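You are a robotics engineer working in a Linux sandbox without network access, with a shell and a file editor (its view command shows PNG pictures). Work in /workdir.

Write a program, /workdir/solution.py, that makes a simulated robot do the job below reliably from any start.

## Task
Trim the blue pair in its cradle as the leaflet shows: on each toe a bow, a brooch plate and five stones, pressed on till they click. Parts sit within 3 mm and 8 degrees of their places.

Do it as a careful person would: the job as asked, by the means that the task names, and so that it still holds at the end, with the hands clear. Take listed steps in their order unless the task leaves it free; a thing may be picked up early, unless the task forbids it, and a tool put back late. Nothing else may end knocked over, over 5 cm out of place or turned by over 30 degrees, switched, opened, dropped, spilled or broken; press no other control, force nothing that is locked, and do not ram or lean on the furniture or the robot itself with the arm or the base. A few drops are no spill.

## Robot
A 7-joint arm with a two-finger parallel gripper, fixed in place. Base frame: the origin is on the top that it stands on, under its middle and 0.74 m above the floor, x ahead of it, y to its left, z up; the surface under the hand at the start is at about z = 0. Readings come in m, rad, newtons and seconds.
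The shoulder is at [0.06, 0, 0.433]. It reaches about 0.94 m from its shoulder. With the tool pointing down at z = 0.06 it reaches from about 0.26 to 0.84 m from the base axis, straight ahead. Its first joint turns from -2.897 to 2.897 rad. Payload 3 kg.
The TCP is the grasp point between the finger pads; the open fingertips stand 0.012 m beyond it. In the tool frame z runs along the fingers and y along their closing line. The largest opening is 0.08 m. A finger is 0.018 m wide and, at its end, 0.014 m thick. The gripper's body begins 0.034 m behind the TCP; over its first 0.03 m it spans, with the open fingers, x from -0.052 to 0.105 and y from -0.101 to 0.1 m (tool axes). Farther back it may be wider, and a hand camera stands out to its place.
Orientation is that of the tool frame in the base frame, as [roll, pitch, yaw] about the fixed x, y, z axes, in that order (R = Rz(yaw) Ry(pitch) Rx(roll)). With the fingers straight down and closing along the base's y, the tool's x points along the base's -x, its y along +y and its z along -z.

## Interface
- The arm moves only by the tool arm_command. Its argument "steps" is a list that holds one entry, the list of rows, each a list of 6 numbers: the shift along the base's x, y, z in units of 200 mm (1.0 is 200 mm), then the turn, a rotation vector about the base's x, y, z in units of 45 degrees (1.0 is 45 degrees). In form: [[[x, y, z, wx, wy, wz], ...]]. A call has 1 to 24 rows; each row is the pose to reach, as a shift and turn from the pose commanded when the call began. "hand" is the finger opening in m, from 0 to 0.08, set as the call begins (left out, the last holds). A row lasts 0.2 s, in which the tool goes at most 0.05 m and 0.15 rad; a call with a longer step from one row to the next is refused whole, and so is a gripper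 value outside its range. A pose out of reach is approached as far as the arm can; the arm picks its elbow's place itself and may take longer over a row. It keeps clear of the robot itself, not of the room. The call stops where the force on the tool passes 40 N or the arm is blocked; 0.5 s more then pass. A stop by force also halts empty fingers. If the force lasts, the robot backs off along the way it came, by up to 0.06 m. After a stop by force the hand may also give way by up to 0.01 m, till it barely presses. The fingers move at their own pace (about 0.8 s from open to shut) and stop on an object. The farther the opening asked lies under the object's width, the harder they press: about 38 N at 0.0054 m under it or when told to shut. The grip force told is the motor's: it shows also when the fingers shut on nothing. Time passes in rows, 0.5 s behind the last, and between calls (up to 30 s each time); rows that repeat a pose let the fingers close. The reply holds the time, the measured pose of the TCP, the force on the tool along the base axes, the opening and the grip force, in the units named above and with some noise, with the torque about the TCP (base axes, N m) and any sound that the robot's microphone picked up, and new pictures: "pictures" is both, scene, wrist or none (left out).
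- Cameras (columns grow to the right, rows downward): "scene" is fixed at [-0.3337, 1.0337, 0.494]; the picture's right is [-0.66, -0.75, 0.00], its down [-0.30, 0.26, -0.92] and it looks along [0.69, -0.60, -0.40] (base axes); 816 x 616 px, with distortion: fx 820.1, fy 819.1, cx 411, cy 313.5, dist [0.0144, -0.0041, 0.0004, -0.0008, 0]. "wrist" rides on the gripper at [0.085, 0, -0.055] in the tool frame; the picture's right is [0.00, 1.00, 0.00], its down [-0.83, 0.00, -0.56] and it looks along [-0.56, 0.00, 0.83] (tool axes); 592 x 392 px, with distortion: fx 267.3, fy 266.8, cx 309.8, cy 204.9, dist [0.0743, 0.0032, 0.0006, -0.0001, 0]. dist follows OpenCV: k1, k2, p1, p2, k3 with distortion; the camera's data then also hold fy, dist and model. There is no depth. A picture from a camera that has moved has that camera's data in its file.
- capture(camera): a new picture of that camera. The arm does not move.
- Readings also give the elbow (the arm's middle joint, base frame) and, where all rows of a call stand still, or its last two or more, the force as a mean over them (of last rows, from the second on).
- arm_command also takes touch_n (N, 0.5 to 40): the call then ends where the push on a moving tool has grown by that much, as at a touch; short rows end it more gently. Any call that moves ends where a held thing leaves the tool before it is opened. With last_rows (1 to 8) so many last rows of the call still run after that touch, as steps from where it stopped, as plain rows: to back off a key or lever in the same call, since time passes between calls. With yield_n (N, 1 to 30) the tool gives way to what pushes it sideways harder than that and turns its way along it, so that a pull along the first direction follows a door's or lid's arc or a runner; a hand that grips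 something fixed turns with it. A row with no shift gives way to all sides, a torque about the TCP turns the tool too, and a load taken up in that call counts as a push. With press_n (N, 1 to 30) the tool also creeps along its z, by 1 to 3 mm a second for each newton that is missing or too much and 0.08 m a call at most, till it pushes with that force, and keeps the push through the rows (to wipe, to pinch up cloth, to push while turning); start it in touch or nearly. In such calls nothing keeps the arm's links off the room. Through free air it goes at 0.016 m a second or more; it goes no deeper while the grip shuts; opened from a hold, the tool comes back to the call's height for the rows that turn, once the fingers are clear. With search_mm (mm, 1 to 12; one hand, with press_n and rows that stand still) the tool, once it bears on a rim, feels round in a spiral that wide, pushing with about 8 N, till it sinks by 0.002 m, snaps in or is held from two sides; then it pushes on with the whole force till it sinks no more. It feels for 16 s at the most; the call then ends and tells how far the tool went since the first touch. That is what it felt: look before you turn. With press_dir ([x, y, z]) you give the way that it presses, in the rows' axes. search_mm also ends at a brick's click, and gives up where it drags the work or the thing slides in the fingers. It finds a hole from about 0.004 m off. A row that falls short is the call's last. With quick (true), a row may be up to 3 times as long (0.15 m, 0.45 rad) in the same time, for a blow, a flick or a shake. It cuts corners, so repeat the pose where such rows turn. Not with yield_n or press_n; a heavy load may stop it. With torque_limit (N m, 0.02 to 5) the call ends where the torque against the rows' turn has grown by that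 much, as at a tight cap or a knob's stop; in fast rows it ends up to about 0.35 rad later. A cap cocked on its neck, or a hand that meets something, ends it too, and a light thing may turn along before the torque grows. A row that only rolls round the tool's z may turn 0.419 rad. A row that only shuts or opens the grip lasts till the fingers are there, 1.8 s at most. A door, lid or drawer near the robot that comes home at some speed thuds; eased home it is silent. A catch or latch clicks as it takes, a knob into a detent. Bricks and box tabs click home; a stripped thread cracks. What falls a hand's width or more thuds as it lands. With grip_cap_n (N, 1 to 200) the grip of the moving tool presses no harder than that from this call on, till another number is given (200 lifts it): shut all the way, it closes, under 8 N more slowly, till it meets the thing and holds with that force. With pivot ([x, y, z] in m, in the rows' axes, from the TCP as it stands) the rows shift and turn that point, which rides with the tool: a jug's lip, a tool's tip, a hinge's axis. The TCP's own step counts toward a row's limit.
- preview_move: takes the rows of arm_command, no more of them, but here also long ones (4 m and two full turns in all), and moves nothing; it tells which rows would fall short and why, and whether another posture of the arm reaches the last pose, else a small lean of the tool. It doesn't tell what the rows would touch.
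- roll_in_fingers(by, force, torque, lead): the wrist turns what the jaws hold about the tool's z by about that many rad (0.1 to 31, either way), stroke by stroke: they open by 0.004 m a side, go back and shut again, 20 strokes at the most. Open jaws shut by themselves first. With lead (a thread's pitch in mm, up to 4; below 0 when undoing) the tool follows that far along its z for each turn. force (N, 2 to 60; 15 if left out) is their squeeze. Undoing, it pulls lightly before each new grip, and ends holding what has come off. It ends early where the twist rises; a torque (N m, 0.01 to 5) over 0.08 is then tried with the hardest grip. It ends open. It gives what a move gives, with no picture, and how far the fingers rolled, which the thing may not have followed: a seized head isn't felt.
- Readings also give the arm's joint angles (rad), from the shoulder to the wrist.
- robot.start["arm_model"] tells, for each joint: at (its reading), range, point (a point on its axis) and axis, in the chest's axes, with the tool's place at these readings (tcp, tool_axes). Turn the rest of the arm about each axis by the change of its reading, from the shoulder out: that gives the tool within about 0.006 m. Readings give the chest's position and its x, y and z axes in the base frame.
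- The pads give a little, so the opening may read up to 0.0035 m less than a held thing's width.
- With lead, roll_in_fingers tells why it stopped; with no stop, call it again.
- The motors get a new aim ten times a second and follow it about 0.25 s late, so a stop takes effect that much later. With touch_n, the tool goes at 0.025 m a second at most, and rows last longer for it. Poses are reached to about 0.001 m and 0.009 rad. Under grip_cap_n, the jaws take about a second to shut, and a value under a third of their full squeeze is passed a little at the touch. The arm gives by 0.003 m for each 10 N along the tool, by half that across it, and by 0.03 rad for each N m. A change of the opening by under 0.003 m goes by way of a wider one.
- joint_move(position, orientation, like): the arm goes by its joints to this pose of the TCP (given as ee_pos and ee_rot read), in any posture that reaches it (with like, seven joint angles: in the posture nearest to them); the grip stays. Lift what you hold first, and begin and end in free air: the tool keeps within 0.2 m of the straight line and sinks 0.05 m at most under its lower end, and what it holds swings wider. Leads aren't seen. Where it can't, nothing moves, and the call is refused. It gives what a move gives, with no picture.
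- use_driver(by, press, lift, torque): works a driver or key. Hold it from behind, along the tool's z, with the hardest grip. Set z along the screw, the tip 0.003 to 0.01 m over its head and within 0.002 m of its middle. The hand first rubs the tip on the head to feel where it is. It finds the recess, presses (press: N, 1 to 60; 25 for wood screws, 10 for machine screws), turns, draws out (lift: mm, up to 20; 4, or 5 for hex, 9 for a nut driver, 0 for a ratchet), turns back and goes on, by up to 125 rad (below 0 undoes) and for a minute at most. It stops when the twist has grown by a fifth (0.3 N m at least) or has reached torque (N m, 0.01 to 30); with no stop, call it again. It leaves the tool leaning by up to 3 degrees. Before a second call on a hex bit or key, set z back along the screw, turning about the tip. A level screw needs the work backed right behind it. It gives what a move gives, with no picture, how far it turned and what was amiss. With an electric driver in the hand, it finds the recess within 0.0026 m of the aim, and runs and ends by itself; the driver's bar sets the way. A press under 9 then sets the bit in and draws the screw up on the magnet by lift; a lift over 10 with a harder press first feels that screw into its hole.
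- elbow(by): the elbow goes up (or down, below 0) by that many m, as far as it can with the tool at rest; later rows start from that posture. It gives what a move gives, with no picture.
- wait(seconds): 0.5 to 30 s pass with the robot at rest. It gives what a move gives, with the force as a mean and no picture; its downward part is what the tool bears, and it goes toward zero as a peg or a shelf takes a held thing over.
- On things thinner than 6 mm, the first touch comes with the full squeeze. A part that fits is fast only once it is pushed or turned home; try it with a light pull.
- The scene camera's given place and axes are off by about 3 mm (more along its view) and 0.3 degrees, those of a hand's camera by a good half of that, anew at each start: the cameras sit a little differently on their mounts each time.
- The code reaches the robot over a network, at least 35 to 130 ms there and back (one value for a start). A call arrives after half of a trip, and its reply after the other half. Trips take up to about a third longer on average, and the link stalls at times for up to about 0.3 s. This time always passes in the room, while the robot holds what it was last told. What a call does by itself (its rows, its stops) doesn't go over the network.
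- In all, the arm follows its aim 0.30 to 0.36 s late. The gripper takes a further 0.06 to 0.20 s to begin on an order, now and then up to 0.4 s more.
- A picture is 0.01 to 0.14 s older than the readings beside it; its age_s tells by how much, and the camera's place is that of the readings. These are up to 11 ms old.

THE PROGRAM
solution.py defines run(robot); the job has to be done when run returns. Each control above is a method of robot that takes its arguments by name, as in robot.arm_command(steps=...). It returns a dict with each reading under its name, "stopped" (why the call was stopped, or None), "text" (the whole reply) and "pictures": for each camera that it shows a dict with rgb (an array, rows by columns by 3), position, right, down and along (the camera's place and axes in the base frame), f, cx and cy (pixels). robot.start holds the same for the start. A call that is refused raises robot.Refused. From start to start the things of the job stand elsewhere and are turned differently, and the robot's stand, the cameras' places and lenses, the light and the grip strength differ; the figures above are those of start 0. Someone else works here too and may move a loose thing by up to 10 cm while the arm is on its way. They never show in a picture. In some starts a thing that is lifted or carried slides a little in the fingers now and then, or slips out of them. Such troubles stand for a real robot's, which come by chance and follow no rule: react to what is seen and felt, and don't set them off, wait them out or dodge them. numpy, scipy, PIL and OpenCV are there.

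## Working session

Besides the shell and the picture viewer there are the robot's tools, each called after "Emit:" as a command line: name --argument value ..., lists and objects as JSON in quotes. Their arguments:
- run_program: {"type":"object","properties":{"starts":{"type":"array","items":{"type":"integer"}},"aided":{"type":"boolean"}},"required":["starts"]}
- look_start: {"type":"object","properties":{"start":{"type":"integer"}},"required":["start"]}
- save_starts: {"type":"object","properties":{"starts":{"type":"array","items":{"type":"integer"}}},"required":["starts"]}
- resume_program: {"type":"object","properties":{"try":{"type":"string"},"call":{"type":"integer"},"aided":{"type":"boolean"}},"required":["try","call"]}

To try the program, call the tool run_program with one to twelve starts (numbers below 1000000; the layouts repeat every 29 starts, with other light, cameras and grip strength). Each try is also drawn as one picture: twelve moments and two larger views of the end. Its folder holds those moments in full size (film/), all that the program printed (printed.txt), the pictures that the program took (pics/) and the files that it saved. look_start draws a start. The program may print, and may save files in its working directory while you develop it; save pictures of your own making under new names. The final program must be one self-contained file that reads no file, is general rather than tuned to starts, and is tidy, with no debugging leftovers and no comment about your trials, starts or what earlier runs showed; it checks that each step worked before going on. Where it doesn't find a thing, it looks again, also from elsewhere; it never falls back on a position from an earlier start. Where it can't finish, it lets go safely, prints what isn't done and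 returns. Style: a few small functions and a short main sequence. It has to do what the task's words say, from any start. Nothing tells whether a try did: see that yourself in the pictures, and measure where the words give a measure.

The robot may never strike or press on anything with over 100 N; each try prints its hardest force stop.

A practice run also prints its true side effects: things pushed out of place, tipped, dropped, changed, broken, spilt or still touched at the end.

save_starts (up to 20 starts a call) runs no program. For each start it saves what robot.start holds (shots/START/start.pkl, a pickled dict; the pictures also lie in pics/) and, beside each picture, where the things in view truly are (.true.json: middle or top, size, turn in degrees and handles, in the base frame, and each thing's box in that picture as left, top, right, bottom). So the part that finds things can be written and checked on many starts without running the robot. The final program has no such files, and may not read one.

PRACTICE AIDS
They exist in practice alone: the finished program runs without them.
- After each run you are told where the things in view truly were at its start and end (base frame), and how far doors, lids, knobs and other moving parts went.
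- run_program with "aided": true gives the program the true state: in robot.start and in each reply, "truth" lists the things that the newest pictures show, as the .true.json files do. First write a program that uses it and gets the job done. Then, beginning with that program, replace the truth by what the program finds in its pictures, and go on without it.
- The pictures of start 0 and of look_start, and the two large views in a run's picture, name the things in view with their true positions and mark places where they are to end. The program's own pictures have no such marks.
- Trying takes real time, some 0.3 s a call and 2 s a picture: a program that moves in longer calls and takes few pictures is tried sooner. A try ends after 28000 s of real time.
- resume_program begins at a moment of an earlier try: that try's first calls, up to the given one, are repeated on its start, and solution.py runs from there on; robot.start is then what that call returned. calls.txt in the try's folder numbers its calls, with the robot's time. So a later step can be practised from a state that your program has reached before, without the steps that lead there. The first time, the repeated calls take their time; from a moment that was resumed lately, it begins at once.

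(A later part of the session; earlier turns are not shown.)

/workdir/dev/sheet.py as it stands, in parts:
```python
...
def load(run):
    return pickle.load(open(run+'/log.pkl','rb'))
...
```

View /workdir/runs/048_start458/film.png

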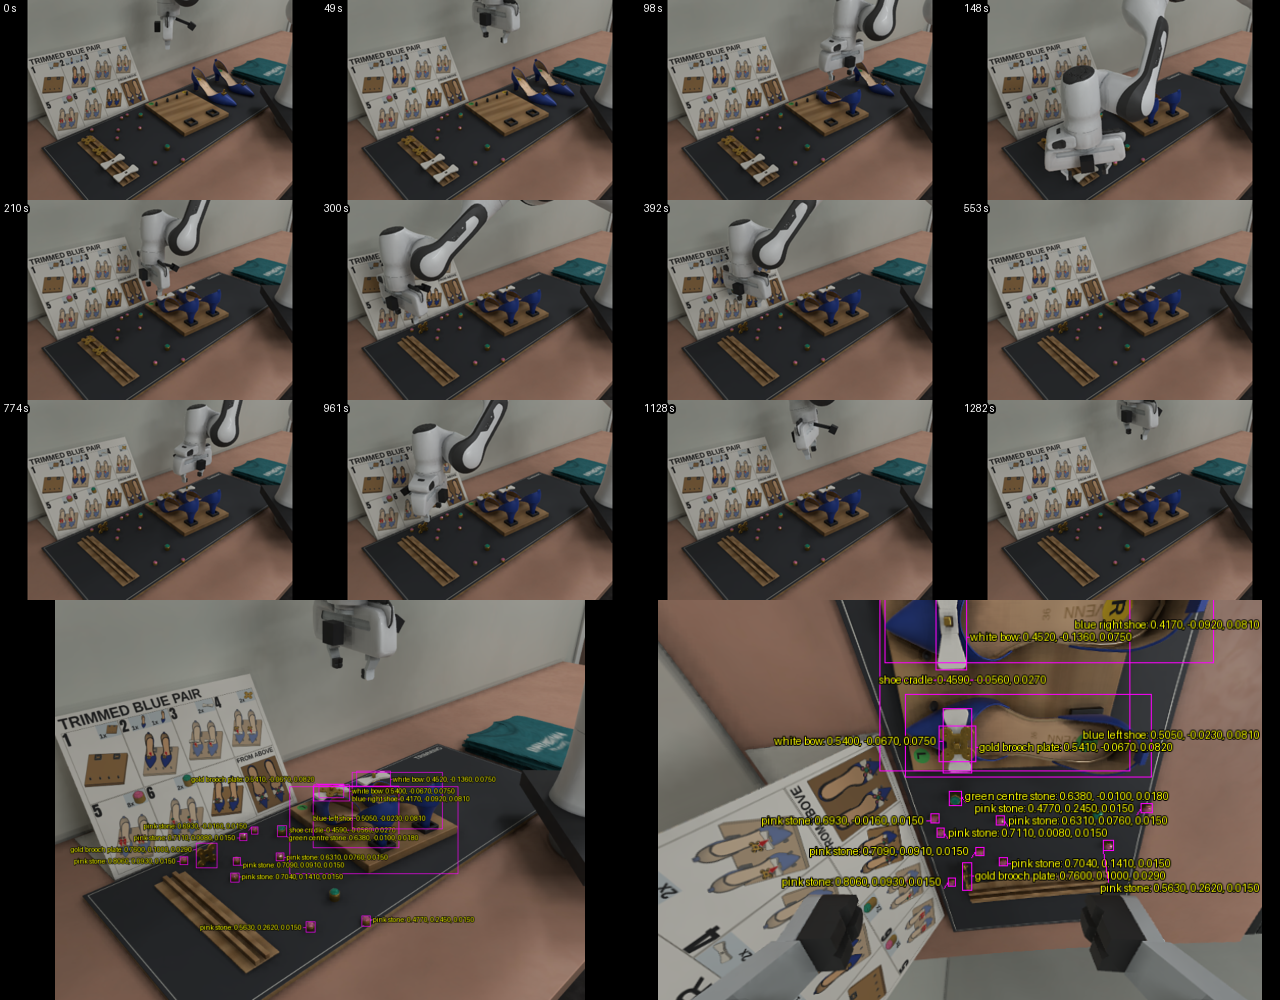

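```bash
cd /workdir && cat src/e_bench.py && sed -n 60,231p src/d_arm.py && ls dev | tr '\n' ' ' && cat dev/resume.py dev/log.py
```

```text
# ---------------------------------------------------------------- moving about the bench

ROOM = Kind('table and robot stand', MAT.shape,
            [box((-2000, 2000), (-2000, 2000), (-50, 0)), box((-210, 155), (-125, 220), (0, 102)),
             pillar(*SHOULDER[:2], 105, (0, 540))])
HEARSAY = 0.36              # score of a thing that is not in sight where it last was
MARGINS = np.array([0, 4, 8, 14, 24, 34])   # room that a way may keep from the things
STRIDE = 18.5               # between the poses at which a way is checked; a row takes two


class Bench:
    """The arm, the things known to be on the table, and collision-free moves among them."""

    def __init__(self, robot):
        self.arm = Arm(robot)
        self.things = [Thing(ROOM, pose())]
        self.barren = []    # points that have yielded nothing, or nothing more
        self.failed = []    # poses in which the hand got no grip

    def loose(self, *kinds):
        return [thing for thing in self.things if thing.kind in kinds and thing.parent is None]

    def riders(self, host):
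        """What sits on a thing, and what sits on that."""
        direct = [thing for thing in self.things if thing.parent is host]
        return direct + [rider for thing in direct for rider in self.riders(thing)]

    def forget(self, things):
        self.things = [thing for thing in self.things if thing not in things]

    def doubts(self, point):
        return sum(norm(spot[:2] - point[:2]) < 15 for spot in self.barren)

    def floor(self, point, trimmings=False):
        """Height of the surface on which something would lie at a point."""
        tops, fixed = [0.0], [thing for thing in self.things if isinstance(thing.parent, Thing)]
        for thing in self.loose(MAT, RACK, CRADLE) + fixed * trimmings:
            boxes = thing.kind.solid
            under = gaps(boxes, apply(inv(thing.place), point))[0] < 0
            tops += list(thing.place[2, 3] + (boxes[:, 2] + boxes[:, 5])[under])
        return round(float(max(tops)), 1)

    @contextmanager
    def expecting(self, things):
        """Reckon for a while with things that are not there yet."""
        self.things += things
        try:
            yield
        finally:
            self.forget(things)

    def obstacles(self, ignored=()):
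        return [thing for thing in self.things
                if thing not in ignored and thing.parent is not self.arm and thing.score > HEARSAY]

    def gauge(self, ignored=(), most=5.0):
        """A function that tells how far points keep from the obstacles: in all, and sideways."""
        solids = [(inv(thing.place), thing.kind.solid) for thing in self.obstacles(ignored)]
        bounds = [apply(thing.place, thing.kind.corners) for thing in self.obstacles(ignored)]
        lows = np.array([corners.min((0, 1)) for corners in bounds]) - 2 * most
        highs = np.array([corners.max((0, 1)) for corners in bounds]) + 2 * most

        def clearance(points):
            least, sideways = most, most
            for k in np.flatnonzero(((points.max(0) > lows) & (points.min(0) < highs)).all(1)):
                near = points[points[:, 2] < highs[k, 2]]
                near = near[((near > lows[k]) & (near < highs[k])).all(1)]
                if len(near):
                    plan, height = gaps(solids[k][1], apply(solids[k][0], near))
                    least = np.maximum(plan, height).min(initial=least)
                    sideways = plan[height < 0.3].min(initial=sideways)
            return least, sideways
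        return clearance

    def sight_room(self, point, view, ignored=()):
        """How far the line from a point towards a camera keeps from the obstacles."""
        ray = view.eye[:3, 3] - point
        return self.gauge(ignored)(point + np.outer(np.arange(0, 250, 4), ray / norm(ray)))[0]

    def relief(self):
        """A function that tells how far points must rise to keep each margin from the obstacles."""
        def cells(points):
            return np.rint(points[:, :2] / 2 + 600).astype(np.int32)

        tops = np.zeros((1200, 1200), np.float32)
        blocks = [corners for thing in self.obstacles()
                  for corners in apply(thing.place, thing.kind.corners)]
        for corners in sorted(blocks, key=lambda corners: corners[:, 2].max()):
            cv2.fillConvexPoly(tops, cv2.convexHull(cells(corners)), corners[:, 2].max())
        maps = np.dstack([cv2.dilate(tops, np.ones((m + 1, m + 1))) + int(m) for m in MARGINS])

        def rises(points):
            column, row = np.clip(cells(points), 0, 1199).T
            return np.maximum((maps[row, column] - points[:, 2:]).max(0), 0)
        return rises

    def moving_points(self, opening=None, loaded=True):
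        """The hand and its load, in the hand's frame."""
        load = self.arm.load_parts() if loaded else ()
        return np.vstack([BODY, *fingers(opening or self.arm.width), *load])

    def courses(self, goal):
        """Corners of the ways to a pose: direct, wide of the base and, loaded, round the toes."""
        start, end = self.arm.polar(self.arm.aim), self.arm.polar(goal)
        detours = [[]]
        if apart(self.arm.aim, goal) > 60 or abs(end[3] - start[3]) > 30:
            detours += [[((start[0] + end[0]) / 2, 450)]] * (int(min(start[1], end[1])) < 400)
            for cradle in self.loose(CRADLE) if self.arm.load else ():
                side = apply(inv(cradle.place), goal[:3, 3])[1]
                front, left, right = (polar(cradle.place @ pose(-165, y))[:2]
                                      for y in (side, -160, 160))
                detours += [[front], [left], [right], [left, front], [right, front]]
        for detour in detours:
            plan = np.array([start[:2], *detour, end[:2]])
            way = np.cumsum(np.r_[0, norm(np.diff(plan, axis=0) * (7, 1), axis=1) + 1])
            corners = start + np.outer(way / way[-1], end - start)
            corners[:, :2] = plan
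            if self.arm.load:
                corners[:, 2] = min(start[2], end[2])
            yield corners

    def route(self, goal, opening=None):
        """Rows that lead to a pose with room to spare; a load is kept low."""
        arm, rises = self.arm, self.relief()
        points = self.moving_points(max(opening or 0, arm.width))
        start, end = arm.polar(arm.aim), arm.polar(goal)

        def headroom(values, margin):
            hand = from_polar(*values)
            lifts = rises(apply(hand, points))
            shortage = np.maximum(margin - MARGINS, 0) + np.maximum(lifts - 280, 0)
            over_shoe = bool(arm.load) and rises(hand[None, :3, 3] * (1, 1, 0))[0] > ALOFT
            k = np.argmin(shortage + lifts / 40)
            return shortage[k] + 6 * over_shoe, values[2] + min(lifts[k], 280)

        least, best = np.inf, None
        for corners in self.courses(goal):
            line = spaced(corners, STRIDE)
            inward = np.minimum(np.arange(len(line)), np.arange(len(line))[::-1])
            margins = np.minimum(4 + 5 * inward, 24 if arm.load else 34)
            for _ in range(2):
                shortage, line[:, 2] = np.array(list(map(headroom, line, margins))).T
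            line[[0, -1], 2] = np.maximum(line[[0, -1], 2], (start[2], end[2]))
            height = ndimage.maximum_filter1d(line[:, 2], 3)
            line[:, 2] = np.minimum(np.maximum.accumulate(height),
                                    np.maximum.accumulate(height[::-1])[::-1])
            cost = (1 + shortage + np.maximum(0, 320 - line[:, 1]) / 25
                    + (line[:, 2] / (80 if arm.load else 400)) ** 2).sum()
            if cost < least:
                least, best = cost, line
        up, down = spaced([start, best[0]], 2 * STRIDE), spaced([best[-1], end], 2 * STRIDE)
        across = spaced([*best[:-1:2], best[-1]], 2.2 * STRIDE)
        climbs, sinks = best[0, 2] > start[2] + 1, best[-1, 2] > end[2] + 1
        rows = [*up[1:]] * int(climbs) + [*across[int(not climbs):]] + [*down] * int(sinks)
        return [from_polar(*values) for values in rows]

    def withdraw(self):
        """Back away upwards into an easy posture. A wrist that has turned over leans to rise."""
        arm = self.arm
        rest = from_polar(polar(arm.aim)[0], 450, 330, 45, 0, 0)
        arm.follow(self.route(rest))
        if arm.contorted and arm.place[2, 3] < 240:
            outward = pose(*arm.aim[:3, 3], polar(arm.aim)[0])
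            arm.follow([raised(outward @ pose(pitch=-30) @ inv(outward) @ arm.aim, 120)])
        if arm.place[2, 3] > 200:
            arm.reset_posture(rest)

    def go(self, goal, opening=None, picture=False):
        path = self.route(goal, opening)
        if not self.arm.can_follow(path):
            self.withdraw()
            path = self.route(goal, opening)
        self.arm.travel(path, opening, picture)

    def ranked(self, options, least, ample, ignored=(), loaded=False):
        """Those (cost, hand pose, opening) that are in reach and free, the best first.

        The hand must keep the least clearance, and should keep an ample one sideways.
        """
        clearance, queue = self.gauge(ignored, ample), []
        points = cache(lambda opening: self.moving_points(opening, loaded))
        for number, (cost, hand, _) in enumerate(options):
            if not overreach(hand):
                heappush(queue, (cost + self.arm.effort(hand), number, False))
        while queue:
            cost, number, checked = heappop(queue)
            _, hand, opening = options[number]
            if checked:
                yield cost, hand, opening
                continue
            room, sideways = clearance(apply(hand, points(opening)))
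            if room >= least:
                heappush(queue, (cost + 12 * (1 - sideways / ample) ** 2, number, True))

    def choose(self, ranked, purpose):
        """The first of some ranked options that the arm can really take: hand pose and opening."""
        for _, hand, opening in islice(ranked, 12):
            _, radius, _, twist, _, _ = self.arm.polar(hand)
            plain = tilt(hand) < 3 and radius > 350 and EASY_TWIST[0] < twist < EASY_TWIST[1]
            if plain or self.arm.can_follow(self.route(hand)):
                return hand, opening
        raise NoRoom(f'the hand finds no room to {purpose}')

    def look(self, point, height, slant, yaw=None, lean=0, sides=(0,)):
        """The wrist's view of a point from a height above it, a slant off the vertical."""
        if self.arm.contorted and not self.arm.load:
            self.withdraw()
        options, opening = [], None if self.arm.load else 80
        for turn, tip, extra, side in product(range(0, 360, 15), (0, 12, -12, 25),
                                              (1, 1.25, 1.6, 2.2), sides):
            eye = np.array([-height * np.tan(np.radians(slant)), side, height])
            hand = (pose(*point, (yaw or 0) + turn, tip) @ pose(*extra * eye, pitch=lean)
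                    @ pose(*-self.arm.mount[:3, 3]))
            astray = 0 if yaw is None else abs(wrapped(turn)) / 15
            options.append((astray + abs(tip) / 8 + 10 * (extra - 1), hand, opening))
        hand, _ = self.choose(self.ranked(options, 8, 15, loaded=True), 'look')
        self.go(hand, opening, picture=True)
        return self.arm.view()


        hand[:3, 3] -= 2 * excess * outward
    return hand


def above(hand, height):
    """A pose so much higher, and farther out where the arm is too cramped to rise straight."""
    return from_polar(*polar(raised(hand, height)))


def spaced(corners, stride):
    """Polar poses that lead from corner to corner, round the robot, at most a stride apart."""
    line = [corners[0]]
    for start, end in zip(corners, corners[1:]):
        change = end - start
        way = np.hypot(np.radians(change[0]) * max(start[1], end[1]), norm(change[1:3]))
        count = int(max(way, 5 * norm([change[0] + change[3], *change[4:]])) / stride) + 1
        line += [start + change * (k + 1) / count for k in range(count)]
    return np.array(line)


def straight(start, end, stride=36.0):
    count = int(max(norm(end[:3, 3] - start[:3, 3]) / stride, norm(turn_between(start, end)) / 8.3))
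    return [blend(start, end, (k + 1) / (count + 1)) for k in range(count + 1)]


class Arm:
    """The robot's controls in terms of absolute hand poses."""

    def __init__(self, robot):
        self.robot = robot
        self.clicks = 0                             # stones heard to snap on, less any that popped
        self.load, self.load_bias = None, pose()    # the held part, and how it seemed misplaced
        self.note(robot.start)
        self.start = self.aim = self.place
        self.mount = inv(self.place) @ View.given_eye(robot.start['pictures']['wrist'])

    def note(self, reply):
        tool = Rotation.from_euler('xyz', reply['ee_rot']).as_matrix()
        self.place = frame(tool * (-1, 1, -1), 1000 * np.array(reply['ee_pos']))
        self.width = 1000 * reply['grip_width']
        self.wrist = -np.degrees(reply['joint angles'][6])
        self.contorted = abs(reply['joint angles'][2]) > 1.2 or abs(reply['joint angles'][4]) > 2
        self.force = np.array(reply['wrist_force'], float)
        heard = ' '.join(line for line in reply['text'].splitlines() if line.startswith('heard'))
        self.clicks += heard.count('snap') + heard.count('click') - heard.count('pop')
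        self.reply = reply

    def load_parts(self):
        """Points on each box of what the fingers hold, in the hand's frame."""
        load = self.load
        boxes = load.kind.solid if load else ()
        return [apply(load.local, skin([block], 4 + load.kind.radius / 8)) for block in boxes]

    def view(self, blanked=True):
        """The wrist's latest picture, by default without the fingers and what they hold."""
        view = View(self.reply['pictures']['wrist'], self.place @ self.mount)
        for points in (*fingers(self.width), *self.load_parts()) if blanked else ():
            view.hide(apply(self.place, points))
        return view

    def polar(self, hand):
        """Polar pose with the twist by which the wrist gets there."""
        values = polar(hand)
        nearest = wrapped(values[3], self.wrist - 180)
        values[3] = nearest if TWIST[0] < nearest < TWIST[1] else wrapped(nearest, -135)
        return values

    def effort(self, hand):
        """How unwelcome a pose is, for the wrist's way and strain and for nearness to the base."""
        _, radius, _, twist, _, _ = self.polar(hand)
        strain = abs(twist - np.clip(twist, *EASY_TWIST))
        return abs(twist - self.wrist) / 120 + strain / 8 + max(0, 320 - radius) / 30

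    def rows(self, path):
        rows, last = [], np.zeros(3)
        for hand in path:
            turn = turn_between(self.aim, hand)
            last = min(turn, turn * (1 - 360 / max(norm(turn), 1e-6)), key=lambda t: norm(t - last))
            rows.append([*(hand[:3, 3] - self.aim[:3, 3]) / 200, *last / 45])
        return [np.array(rows).tolist()]

    def can_follow(self, path):
        path = path[::-1][::1 + len(path) // 24][::-1]
        return 'fall short' not in self.robot.preview_move(steps=self.rows(path))['text']

    def follow(self, path, opening=None, picture=False, **options):
        """Go through the poses; False where something ended the motion early."""
        if opening is not None:
            options['hand'] = opening / 1000
        legs = zip([self.aim, *path], path)
        path = [row for start, end in legs for row in straight(start, end, 49)]
        chunks = -(-len(path) // 24)
        for k in range(chunks):
            part = path[k * len(path) // chunks:(k + 1) * len(path) // chunks]
            pictures = 'wrist' if picture and k == chunks - 1 else 'none'
            self.note(self.robot.arm_command(steps=self.rows(part), pictures=pictures, **options))
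            ended = bool(self.reply['stopped']) or 'out of reach' in self.reply['text']
            self.aim = self.place if ended or 'press_n' in options else part[-1]
            if ended:
                return False
        return True

    def travel(self, path, opening=None, picture=False):
        """Follow a path through free air and come to rest."""
        if not self.follow(path + [path[-1]] * 2, opening, picture):
            raise Setback(f"the arm was stopped: {self.reply['stopped'] or 'out of reach'}")
        self.mind_load()
        strayed = norm(self.place[:3, 3] - self.aim[:3, 3]) > 2.5
        self.aim = blend(self.aim, self.place, 1 if strayed else 0.25)

    @property
    def lost_load(self):
        return self.load is not None and self.width < 4

    def mind_load(self):
        if self.lost_load:
            raise Setback(f'the {self.load.kind.name} has slipped out')

    def home_in(self, goal, weights=(1, 1, 0), tries=2):
        """Correct what is left between the hand and a pose that it has gone to."""
        for _ in range(tries):
            if norm((self.place - goal)[:3, 3] * weights) > 0.8:
                self.aim = blend(self.aim, self.place, 0.5)
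                self.travel(straight(self.aim, goal))

    def ease(self, keep=0.0):
        """Give way until the hand presses on nothing, but for a downward push to keep."""
        self.follow([self.aim] * 2)
        excess = self.force - (0, 0, np.clip(self.force[2], 0, keep))
        if norm(excess) > 3:
            self.follow([pose(*GIVE * excess) @ self.aim] * 3)
        self.aim = self.place

    def feel_to(self, goal, force, stride=2.0):
        """Go slowly towards a pose; False if the hand met that force first."""
        arrived = self.follow(straight(self.aim, goal, stride), touch_n=force)
        self.mind_load()
        return arrived

    def press(self, force, **search):
        """Push down until the hand sinks no more."""
        for _ in range(4):
            height, clicks = self.place[2, 3], self.clicks
            self.follow([self.aim] * 6, press_n=force, press_dir=[0, 0, -1], **search)
            self.mind_load()
            if search or self.clicks > clicks or height - self.place[2, 3] < 1.5:
                break

    def rise(self, height, picture=False):
        self.travel(straight(self.aim, raised(self.aim, height), 10), picture=picture)

    def grip(self, opening, picture=False):
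        self.follow([self.aim] * 2, opening, picture)

    def open_up(self):
        opening = min(80, self.width + 10)
        if not self.follow([self.aim] * 2, opening):
            self.follow([raised(self.aim, 1)] * 2, opening)

    def reset_posture(self, hand):
        """Go to a pose in free air so that elbow and forearm end in the arm's plane."""
        azimuth, _, _, twist, _, _ = np.radians(self.polar(hand))
        tool = Rotation.from_matrix(hand[:3, :3] * (-1, 1, -1)).as_euler('xyz')
        with suppress(self.robot.Refused):
            if abs(self.reply['joint angles'][4]) > 0.4:
                self.note(self.robot.elbow(by=0.4))
            self.note(self.robot.joint_move(position=(hand[:3, 3] / 1000).tolist(),
                                            orientation=tool.tolist(),
                                            like=[azimuth, 0, 0, 2.5, 0, 0.6, -twist]))
        self.aim = self.place


a1.py a2.py a3.py a4.py a5.py a6.py b.sh base.py cam.py chk.py chk2.py creep.py creep2.py e1.py e10.py e2.py e27.py e28.py e29.py e3.py e4.py e5.py e6.py e7.py e8.py e9.py ed.py exp_flip.py exp_play.py exp_top.py exp_top2.py fit0.py inject.py inject2.py inject3.py inject4.py j.py k1.py k2.py k3.py k4.py k5.py k6.py k7.py last.py last_035.png last_039.png last_040.png last_047.png lib.py lint.py log.py m004.npy m1.py m2.py m3.py m4.py m441.png m5.py m6.py n1.py n2.py n3.py n4.py n5.py o.sh only_shoes.py resume.py s1.py s2.py s3.py s4.py sheet.py solution_040.py solution_047.py t035.txt t039.txt t040.txt t047.txt t1.py t10.py t11.py t2.py t3.py t4.py t5.py t6.py t7.py t8.py t9.py top.pkl top.sh topple.py u1.py u2.py u3.py u4.py u5.py u6.py u7.py u8.py v134.png v418.png v418b.png w1.py w2.py w3.py w4.py w5.py w6.py x1.py x2.py x3.py x4.py x5.py y1.py y2.py y3.py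 z1.py z10.py z11.py z12.py z13.py z14.py z15.py z16.py z17.py z18.py z2.py z3.py z4.py z5.py z6.py z7.py z8.py z9.py 

# ---- dev: begin from a resumed moment; only the shoes
_run2 = run
def run(robot):
    robot.start = robot.arm_command(steps=[[[0] * 6]], hand=0.08, pictures='both')
    _run2(robot)
_let_go = let_go
def let_go(bench):
    if bench.arm.width < 10: _tap.capture(camera='scene'); _say('LETGO', _six(bench.arm.load.place), bench.arm.width)
    _let_go(bench)
def make_room(*a): pass
def trim(bench, steps):
    globals()['ATTEMPTS'] = 3
    while any(step.part is None for step in steps[:2]):
        if not persist(bench, do_step, steps[:2]): return ['SHOES']
    return ['(only the shoes were to be done)']


# ---- dev logging
import warnings as _w; _w.simplefilter('ignore')
import pickle as _pk, sys as _sys, time as _time, functools as _ft
_out = None; _tap = None
def _say(*a):
    _out.write(f"[{len(_tap.log)-1} {_tap.log[-1][2].get('t', 0):.0f}] " + ' '.join(str(x) for x in a) + '\n'); _out.flush()
def _six(p): return np.round(np.r_[p[:3, 3], angles(p)], 1).tolist()
class _Tap:
    def __init__(s, robot):
        s._r = robot; s.start = robot.start; s.Refused = robot.Refused; s.log = [('start', {}, s._slim(robot.start))]; s.n = 0
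    @staticmethod
    def _slim(r):
        r = dict(r); P = r.get('pictures') or {}
        r['pictures'] = {k: dict(p, rgb=cv2.imencode('.png', p['rgb'])[1]) for k, p in P.items()}
        if 'truth' in r: r['text'] = '\n'.join(l for l in r['text'].split('\n') if not l.startswith('truth'))
        return r
    def __getattr__(s, name):
        def call(**kw):
            r = getattr(s._r, name)(**kw); s.log.append((name, kw, s._slim(r)))
            if name == 'arm_command':
                x = [l[:110] for l in r['text'].split('\n') if l.startswith(('heard', 'the tool went', 'out of reach'))]
                if r['stopped'] or x or 'press_n' in kw: _say('    .', (r['stopped'] or '')[:70], x, 'z', round(1000 * r['ee_pos'][2], 1), 'F', r['wrist_force'], 'w', r['grip_width'])
            elif name == 'preview_move' and 'fall short' in r['text']: _say('    preview', r['text'][:100].replace('\n', ' '))
            elif name in ('joint_move', 'elbow'): _say('   ', name, s.log[-2][2].get('joint angles'), r['joint angles'])
            return r
        return call
def _trace(name, show):
    f = globals()[name]
    @_ft.wraps(f)
    def g(*a, **k):
        t = _time.process_time()
        try: r = f(*a, **k)
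        except Setback as e:
            if not getattr(e, 'said', 0): _say('SETBACK in', name, e); e.said = 1
            raise
        m = show(r, *a, **k)
        if m is not None: _say(name, m, f'({_time.process_time()-t:.0f}s)' if _time.process_time() - t > 2 else '')
        return r
    globals()[name] = g
def _things(b, *a): return '; '.join(f'{t.kind.name[:5]} {np.round(t.place[:3,3]).astype(int).tolist()} {heading(t.place):.0f} s{t.score:.2f}' for t in b.things[1:] if t.parent is None and t.score > 0.36)
_depth = [0]
_fit = fit
def fit(shape, place, views, slack, *a, **k):
    r = _fit(shape, place, views, slack, *a, **k); who = _sys._getframe(1).f_code.co_name
    _tap.log[-1][1].setdefault('fits', []).append((who, shape.astype(np.float32), place, r[0], r[1], views[-1].eye))
    if who not in ('sightings', 'examine_small', 'leaning_pose', 'fit_toppled', '<listcomp>', '<genexpr>'): _say('   fit', who, _six(inv(place) @ r[0]), f'q{r[1]:.2f}')
    return r
_trace('take_stock', lambda r, b, v: _things(b))
_trace('calibrate', lambda r, b: _six(b.arm.mount))
_trace('sightings', lambda r, *a: [(t.kind.name[:5], np.round(t.middle, 1).tolist(), round(tilt(t.place)), round(float(t.score), 2)) for t in r])
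_trace('locate', lambda r, b, k: (k.name, _six(r.place)))
_trace('pick', lambda r, b, p, s=None: (_six(inv(p.local)), 'w', round(b.arm.width, 1), 'polar', np.round(b.arm.polar(b.arm.place)).tolist(), 'grip', b.arm.reply['grip_force']))
_trace('check_load', lambda r, a: ('SLID', _six(inv(a.load.local))) if r else None)
for _n in ('verify_shoe', 'verify_trimming'): _trace(_n, lambda r, b, p, s: 'FAILED' if r is None else _six(inv(s.host.part.place) @ r))
_trace('set_down', lambda r, b: _six(b.arm.place))
_trace('seat', lambda r, b, s: (_six(s), 'hand', _six(b.arm.place), 'twist', round(b.arm.wrist)))
_trace('do_step', lambda r, b, s, a: 'DONE %d %s' % (sum(x.part is not None for x in s), b.things and [x.name for x in s if x.part][-1]))
_off = lambda b, p: np.round((inv(b.loose(CRADLE)[0].place)[:3, :3] @ (p.place - due_place(b, p))[:3, 3])[:2], 1).tolist()
_trace('set_true', lambda r, b, p, l: (p.kind.name, round(float(askew(b, p)), 1), _off(b, p), 'F', b.arm.force.tolist())); _trace('straighten', lambda r, b, P, l, m, a: ([round(float(askew(b, p)), 1) for p in P], [_off(b, p) for p in P[2:]])); _trace('push_home', lambda r, b, s: (s.kind.name, b.arm.clicks))
_trace('hemmed_in', lambda r, b, s, h: _six(s.place) if r else None); _trace('explore', lambda r, b, a: 'DONE'); _trace('recover', lambda r, b: ''); _trace('survey', lambda r, b, **k: None)
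_run = run
def run(robot):
    global _out, _tap
    _out = open('out.txt', 'w'); _tap = _Tap(robot)
    globals()['print'] = lambda *a: _say('PRINT', *a) if str(a[0]).startswith('Setback') else _sys.stdout.write(' '.join(map(str, a))[:70] + '\n')
    try: _run(_tap)
    finally:
        _pk.dump(_tap.log, open('tap.pkl', 'wb')); print('cpu', round(_time.process_time()), 'calls', len(_tap.log))
```

```bash
cd /workdir && cat src/b_vision.py; grep -n "^def \|^[A-Z]" src/a_geometry.py; for s in 457 458 464; do grep -n "left the tool" runs/048_start$s/calls.txt | cut -c1-200; done; head -3 runs/048_start464/calls.txt | cut -c1-250;  for s in 457 458 464; do ls runs/048_start$s/pics | grep png | tr -d 'a-z_.' | tr '\n' ' '; echo; done
```

```text
# ---------------------------------------------------------------- seeing outlines

# Weights on red, green and blue that set a colour off against what lies around it.
GOLD, YELLOW, PINK, GREEN = (0, 6, -9), (3, 1.5, -6.5), (3, -7.5, 4.5), (-3.3, 3.3, 0)
BLUE, WOOD, WHITE, DARK = (-3, 0, 3), (3, 0, -3), (0, 2.5, 2.5), (-1.2, -1.2, -1.2)


def outline(corners, colour, spacing, side=(0, 0), closed=True):
    """Points along the rim of a coloured face that lies to the left of the corners' run.

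    A row holds the point, the outward normal, the colour, and how far outward and upward
    the side face runs that shares this colour.
    """
    corners = np.array(corners, float)
    ends = np.roll(corners, -1, 0) if closed else corners[1:]
    rows = []
    for start, end in zip(corners, ends):
        along = end - start
        count = max(1, round(norm(along) / spacing))
        normal = np.array([along[1], -along[0], 0]) / norm(along[:2])
        rows += [np.r_[start + along * (i + 0.5) / count, normal, colour, side]
                 for i in range(count)]
    return np.array(rows)


def rectangle(x, y, z, length, width):
    return [(x + a * length / 2, y + b * width / 2, z)
            for a, b in ((1, -1), (1, 1), (-1, 1), (-1, -1))]


def arc(x, y, z, radius, start=0, end=345, count=24):
    return [(x + radius * np.cos(a), y + radius * np.sin(a), z)
            for a in np.radians(np.linspace(start, end, count))]


def moved(shape, place):
    return np.c_[apply(place, shape[:, :3]), shape[:, 3:6] @ place[:3, :3].T, shape[:, 6:]]


def contrast(inside, outside, colour):
    """About 1 or more where the inside has that colour and the outside has not."""
    return ((inside - outside) * colour).sum(-1) / ((inside + outside).sum(-1) / 3 + 20)


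class View:
    """A picture with the pose of its camera (x right, y down, z along)."""

    def __init__(self, picture, eye=None):
        self.eye = self.given_eye(picture) if eye is None else eye
        self.rgb = cv2.GaussianBlur(picture['rgb'].astype(np.float32), (0, 0), 0.6)
        self.focal = np.array([picture['f'], picture.get('fy', picture['f'])])
        self.centre = np.array([picture['cx'], picture['cy']])
        self.lens = picture.get('dist', np.zeros(5))

    @staticmethod
    def given_eye(picture):
        axes = np.array([picture['right'], picture['down'], picture['along']]).T
        return frame(Rotation.from_matrix(axes).as_matrix(), 1000 * np.array(picture['position']))

    def project(self, points):
        seen = apply(inv(self.eye), points)
        x, y = np.moveaxis(seen[..., :2] / np.maximum(seen[..., 2:], 1), -1, 0)
        k1, k2, p1, p2, k3 = self.lens
        r2 = np.minimum(x * x + y * y, 3)
        gain = 1 + r2 * (k1 + r2 * (k2 + r2 * k3)) + 2 * (p1 * y + p2 * x)
        return np.stack([x * gain + p2 * r2, y * gain + p1 * r2], -1) * self.focal + self.centre

    def colours(self, pixels):
        """The colours at an array of pixel places; nan outside the picture."""
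        return cv2.remap(self.rgb, pixels.astype(np.float32), None, cv2.INTER_LINEAR,
                         borderValue=(np.nan,) * 3)

    def hide(self, points):
        """Blank what a convex body covers."""
        corners = np.clip(self.project(points), -5000, 5000).astype(np.int32)
        mask = np.zeros(self.rgb.shape[:2], np.uint8)
        cv2.fillConvexPoly(mask, cv2.convexHull(corners), 1)
        self.rgb[mask > 0] = np.nan


def plan_grid(about, reach, step):
    """Points of a level grid that reaches so far along a pose's x and y."""
    ticks = [step * np.arange(-(size // step), size // step + 1) for size in reach]
    return apply(about, np.stack(np.meshgrid(*ticks, 0, indexing='ij'), -1)[:, :, 0])


def peaks(score, spacing, least):
    """The cells of a score's local maxima, best first."""
    cells = np.argwhere((score == ndimage.maximum_filter(score, spacing)) & (score > least))
    return sorted(map(tuple, cells), key=lambda cell: -score[cell])


def scan(view, shape, about, reach, step, yaws, least, close=False):
    """Level poses within reach of a pose where the picture shows a shape, as (score, pose)."""
    shape = shape[::1 + len(shape) // 90]
    rim = int(norm(shape[:, :2], axis=1).max() / step) + 3
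    grid = plan_grid(about, np.add(reach, (rim + 0.01) * step), step)
    rows, columns = np.subtract(grid.shape[:2], 2 * rim)

    @cache
    def layer(level, colour):
        rgb = view.colours(view.project(grid + (0, 0, level * step)))
        rgb = (rgb[:-1, :-1] + rgb[1:, :-1] + rgb[:-1, 1:] + rgb[1:, 1:]) / 4
        return np.stack([rgb @ np.float32(colour), rgb.mean(-1) + 10])

    @lru_cache(150)
    def edges(level, colour, across):
        inside = layer(level, colour)
        outside = np.roll(inside, across, (1, 2))
        return np.nan_to_num(np.clip((inside[0] - outside[0]) / (inside[1] + outside[1]), -1, 1))

    best, best_yaw = np.full((rows, columns), -1.0), np.zeros((rows, columns))
    for yaw in yaws:
        turned = moved(shape, pose(yaw=yaw))
        if close:
            turned[:, :3] = silhouette(turned, apply(inv(about), view.eye[:3, 3]))
        layers = [(round(row[2] / step), tuple(row[6:9])) for row in turned.tolist()]
        inner, outer = (np.floor(turned[:, :2] / step + side * turned[:, 3:5]).astype(int) + rim
                        for side in (-1.4, 1.4))
        score = np.zeros((rows, columns), np.float32)
        for key, (i, j), across in zip(layers, inner.tolist(), (inner - outer).tolist()):
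            score += edges(*key, tuple(across))[i:i + rows, j:j + columns]
        best_yaw[score > best] = yaw
        best = np.maximum(best, score)
    best /= len(shape)
    return [(best[i, j], pose(*grid[i + rim, j + rim], heading(about) + best_yaw[i, j]))
            for i, j in peaks(best, rim, least)]


def spots(view, colour, about, reach, least):
    """Where the picture shows a speck of a colour on a level, as (score, pose)."""
    grid = plan_grid(about, reach, 2.0)
    rgb = cv2.GaussianBlur(view.colours(view.project(grid)), (5, 5), 1.0)
    ring = np.round(arc(0, 0, 0, 7, 0, 330, 12))[:, :2].astype(int)
    rises = [contrast(rgb, np.roll(rgb, shift, (0, 1)), np.float32(colour)) for shift in ring]
    score = np.sort(np.nan_to_num(rises), 0)[2]
    return [(score[cell], pose(*grid[cell])) for cell in peaks(score, 9, least)]


def silhouette(shape, eye):
    """The rim's points, or those across the side face where these stand farther out."""
    sight = eye - shape[:, :3]
    ahead = (sight * shape[:, 3:6]).sum(1)
    farther = shape[:, 9] * sight[:, 2] > shape[:, 10] * ahead
    side = shape[:, 9:10] * shape[:, 3:6] + shape[:, 10:] * (0, 0, 1)
    return shape[:, :3] + farther[:, None] * side


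def find_edges(view, shape, place, reach):
    """Pair a placed shape's silhouette with the edges that the picture shows within reach of it.

    Gives the points that have an edge, the edges' pixels and normals, and the count in view.
    """
    eye = apply(inv(place), view.eye[:3, 3])
    points = silhouette(shape, eye)
    pixels = view.project(apply(place, points))
    along = view.project(apply(place, points + np.cross(shape[:, 3:6], (0, 0, 0.1)))) - pixels
    normals = along[:, ::-1] * (1, -1) / norm(along, axis=1, keepdims=True)
    span = np.clip(reach * view.focal[0] / norm(eye), 2, 16)
    offsets = np.arange(-np.ceil(span) - 1.5, np.ceil(span) + 1.6, 0.5)
    profile = view.colours(pixels[:, None] + offsets[:, None] * normals[:, None])
    strength = contrast(profile[:, :-4], profile[:, 4:], shape[:, None, 6:9])
    in_view = np.isfinite(strength).all(1)
    rise = ((profile[:, :-4] - profile[:, 4:]) * shape[:, None, 6:9]).sum(-1)
    offsets, rows = offsets[2:-2], np.arange(len(shape))
    crest = (rise[:, 1:-1] >= rise[:, :-2]) & (rise[:, 1:-1] > rise[:, 2:])
    merit = crest * strength[:, 1:-1] * (1 - 0.5 * (offsets[1:-1] / span) ** 2)
    peak = 1 + np.nan_to_num(merit).argmax(1)
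    keep = in_view & crest[rows, peak - 1] & (strength[rows, peak] > 0.22)
    before, at, after = (rise[rows, peak + k][keep] for k in (-1, 0, 1))
    shift = offsets[peak[keep]] + 0.25 * (before - after) / (before - 2 * at + after)
    return points[keep], pixels[keep] + shift[:, None] * normals[keep], normals[keep], in_view.sum()


def settle(misfit, step):
    """One robust Gauss-Newton update of parameters that are expected near 0, within about 1."""
    miss = misfit(step)
    slope = np.array([(misfit(step + nudge) - miss) / 1e-3 for nudge in 1e-3 * np.eye(len(step))])
    change = np.zeros(len(step))
    for scale in (8, 4, 2, 1, 0.7, 0.7):
        weighted = slope / (1 + ((miss + change @ slope) / scale) ** 2)
        change = np.linalg.solve(weighted @ slope.T + np.eye(len(step)), -weighted @ miss - step)
    return step + change


def fit(shape, place, views, slack, reach=3.0, mount_slack=()):
    """Lay a shape on the edges that the views show; gives its pose and the share that matches.

    slack is how far each of pose()'s arguments may be off. With mount_slack the cameras'
    common mounting error is fitted too, and the views are corrected by it.
    """
    slack = np.r_[slack, np.zeros(6 - len(slack)), mount_slack]
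    eyes = [view.eye for view in views]

    def misfit(step):
        change = step * slack
        trial, mount = place @ pose(*change[:6]), pose(*change[6:])
        misses = []
        for view, eye, (points, pixels, normals, _) in zip(views, eyes, edges):
            view.eye = eye @ mount
            misses.append(((view.project(apply(trial, points)) - pixels) * normals).sum(1))
        return np.concatenate(misses)

    step, fitted = np.zeros(len(slack)), place
    for share in (1, 0.6, 0.3, 0.3):
        edges = [find_edges(view, shape, fitted, share * reach) for view in views]
        step = settle(misfit, step)
        fitted, misses = place @ pose(*(step * slack)[:6]), misfit(step)
    in_view = max(sum(found[3] for found in edges), len(shape) * len(views) / 3)
    return fitted, (np.abs(misses) < 1.2).sum() / in_view


3:Lengths are in mm and angles in degrees. A pose is a 4 x 4 matrix. The hand's frame has z up
32:def pose(x=0.0, y=0.0, z=0.0, yaw=0.0, pitch=0.0, roll=0.0):
37:def frame(axes, origin):
43:def apply(place, points):
47:def raised(place, height):
51:def angles(place):
56:def heading(place):
60:def tilt(place):
64:def turn_between(start, end):
68:def apart(one, other):
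73:def blend(start, end, share):
78:def wrapped(angle, low=-180.0):
82:def box(x, y, z, rounding=0.0):
88:def pillar(x, y, radius, z):
92:def gaps(boxes, points):
100:def corners_of(block):
108:def skin(boxes, spacing):
1 0.1 s preview_move
2 0.2 s preview_move
3 3.3 s arm_command
000 000 003 006 010 013 015 018 023 030 033 036 040 043 048 052 059 061 063 066 069 072 077 080 089 092 095 097 102 107 122 124 127 134 137 143 146 148 153 157 161 173 175 177 182 185 199 202 204 208 213 217 219 221 226 230 235 238 240 245 250 253 255 257 262 266 273 276 279 285 289 293 295 298 306 309 316 318 320 326 329 333 335 337 341 344 350 352 354 356 363 369 371 373 375 377 379 382 387 392 396 398 401 406 410 418 421 423 425 430 438 441 444 448 452 455 457 462 465 467 470 472 480 483 485 487 490 494 502 505 507 510 513 516 521 529 532 535 539 542 545 548 550 554 558 561 563 570 573 575 578 582 586 590 597 600 603 605 608 612 620 623 626 630 633 637 639 641 643 645 647 651 
000 000 003 006 010 013 015 018 023 031 034 036 040 042 045 051 057 060 062 066 069 071 075 080 088 090 092 094 103 106 110 112 114 121 125 127 129 137 139 142 149 152 159 161 163 169 172 180 183 186 188 190 192 195 204 208 211 216 219 222 225 227 231 233 236 243 246 249 251 253 255 258 260 263 265 267 271 273 275 277 279 282 284 286 288 291 294 296 303 306 309 312 316 319 321 324 327 329 331 334 336 339 341 343 345 347 349 351 355 357 359 367 372 375 379 382 385 388 390 392 394 397 399 401 403 405 408 412 414 416 418 421 423 425 433 436 438 441 445 449 451 453 456 458 460 463 465 467 470 472 476 479 481 483 486 488 490 498 501 503 505 507 509 511 513 517 519 521 523 525 527 529 532 534 536 539 541 545 547 549 557 561 564 569 572 575 577 579 581 583 585 589 591 593 596 598 602 605 607 610 612 614 616 618 622 624 626 
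000 000 003 006 010 013 015 018 023 026 030 032 035 038 045 048 055 057 059 064 067 070 077 090 094 097 099 101 104 106 110 117 119 121 124 130 133 144 146 148 156 159 167 170 173 175 183 192 199 203 210 212 214 221 224 232 235 237 240 247 252 255 259 262 265 269 271 278 281 284 286 293 296 299 301 308 312 316 320 323 326 329 331 338 341 344 346 353 356 359 361 368 372 375 380 383 386 389 391 
```

```bash
cd /workdir && cat > dev/g.py <<'EOF'
"""g.py RUN START x y z from : crops round a point from wrist pictures that see it closely"""
import sys, glob, json, numpy as np, cv2
run, s, x, y, z, lo = sys.argv[1:7]; P=np.array([float(x),float(y),float(z)])/1000; half=float(sys.argv[7]) if len(sys.argv)>7 else 55
out=[]
for f in sorted(glob.glob(f'runs/{run}_start{s}/pics/*wrist.png')):
    n=int(f.split('/')[-1].split('_')[0])
    if n<int(lo): continue
    c=json.load(open(f[:-4]+'.json')); d=P-c['position']; X,Y,Z=[d@c[k] for k in('right','down','along')]
    if Z<0.02: continue
    u,v=c['cx']+c['f']*X/Z,c['cy']+c['f']*Y/Z
    if not(10<u<580 and 10<v<380): continue
    im=cv2.imread(f); k=150/(c['f']*half/1000/Z)
    im=cv2.warpAffine(im,np.array([[k,0,150-k*u],[0,k,150-k*v]]),(300,300),flags=cv2.INTER_CUBIC)
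    cv2.putText(im,f'{s} {n} d{Z*1000:.0f}',(3,15),0,.5,(255,255,0),1); out.append((Z,im))
out=[o[1] for o in sorted(out,key=lambda o:o[0])]; out=out[:2]+[out[len(out)//3],out[2*len(out)//3]]
cv2.imwrite(f'dev/g{s}.png',np.hstack(out))
EOF
python3 dev/g.py 048 457 309 205 36 400; python3 dev/g.py 048 458 760 100 29 260; python3 dev/g.py 048 464 338 643 15 290; python3 -c "
import cv2,numpy as np
cv2.imwrite('dev/g.png',np.vstack([cv2.imread(f'dev/g{s}.png') for s in (457,458,464)]))"; sed -n 1,58p src/d_arm.py; cat dev/exp_flip.py | head -40
```

```text
# ---------------------------------------------------------------- the arm

SHOULDER = np.array([60.0, 0.0, 433.0])
STRETCH = (217.0, 716.0)    # least and greatest distance from the shoulder to the wrist
UPPER_ARM, FOREARM = 326.6, 392.8
LEAST_BEND = -27.0          # of the hand against the forearm
TWIST = (-142.0, 232.0)     # range of the hand's yaw against the arm's direction
EASY_TWIST = (-95.0, 185.0)
TIP = 12.3                  # the fingertips stand this far beyond the hand's origin
GIVE = np.array([0.15, 0.15, 0.3])  # mm per N
FINGER = np.vstack([skin([box((-9, 9), (0, 14), (-TIP, 8))], 4.5),
                    skin([box((-11, 11), (4, 28), (14, 34))], 10)])
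BODY = np.vstack([skin([box((-23, 23), (-102, 102), (33, 110)), box((23, 53), (-26, 26), (43, 85)),
                        box((-103, -70), (-26, 26), (45, 90)),
                        box((-115, -100), (-26, 26), (63, 90))], 16),
                  skin([pillar(0, 0, 52, (110, 160)), pillar(0, 0, 100, (160, 260))], 35)])


def fingers(opening):
    finger = FINGER + (0, opening / 2, 0)
    return finger, finger * (1, -1, 1)


def wrist_point(hand):
    """Where the wrist's axes cross, measured from the shoulder."""
    up = hand[:3, 2]
    flange = hand[:3, 3] + 207 * up - SHOULDER
    outward = flange * (1, 1, 0)
    outward -= up * (outward @ up)
    return flange - 88 * outward / norm(outward)


def overreach(hand):
    """1 where a pose is too far for the arm, -1 where it is too near, else 0."""
    wrist = wrist_point(hand)
    stretch = norm(wrist)
    if not STRETCH[0] <= stretch <= STRETCH[1]:
        return np.sign(stretch - STRETCH[0])
    corner = np.arccos((stretch ** 2 + FOREARM ** 2 - UPPER_ARM ** 2) / (2 * stretch * FOREARM))
    forearm = np.degrees(np.arccos(wrist[2] / stretch) + corner) + 12.1
    lean = np.degrees(np.arcsin(hand[:2, 2] @ wrist[:2] / norm(wrist[:2])))
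    return -1 if 180 + lean - forearm < LEAST_BEND else 0


def polar(hand):
    """Azimuth, radius, height, twist, pitch and roll."""
    x, y, _ = hand[:3, 3] - SHOULDER
    azimuth, (yaw, pitch, roll) = np.degrees(np.arctan2(y, x)), angles(hand)
    return np.array([azimuth, np.hypot(x, y), hand[2, 3], yaw - azimuth, pitch, roll])


def from_polar(azimuth, radius, z, twist, pitch, roll):
    """That pose, drawn in or pushed out as far as the arm's reach asks."""
    outward = np.array([np.cos(np.radians(azimuth)), np.sin(np.radians(azimuth)), 0])
    hand = pose(*(SHOULDER + radius * outward)[:2], z, azimuth + twist, pitch, roll)
    for _ in range(100):
        excess = overreach(hand)
        if not excess:


def _run(robot):
    r = robot.capture(camera='wrist'); robot.start = dict(robot.start, pictures=r['pictures'])
    b = Bench(robot)
    b.things += [Thing(MAT, pose(346, 24)), Thing(LEAFLET, pose(549, 214)), Thing(CRADLE, pose(395, 0, 9, -81))]
    _say('start', _six(b.arm.place), b.arm.reply['joint angles'])
    b.withdraw()
    for l in _tap.log[2:]: _say(l[0], l[2].get('ee_pos'), l[2].get('ee_rot'), l[2].get('joint angles'), l[2]['text'][:0])
```

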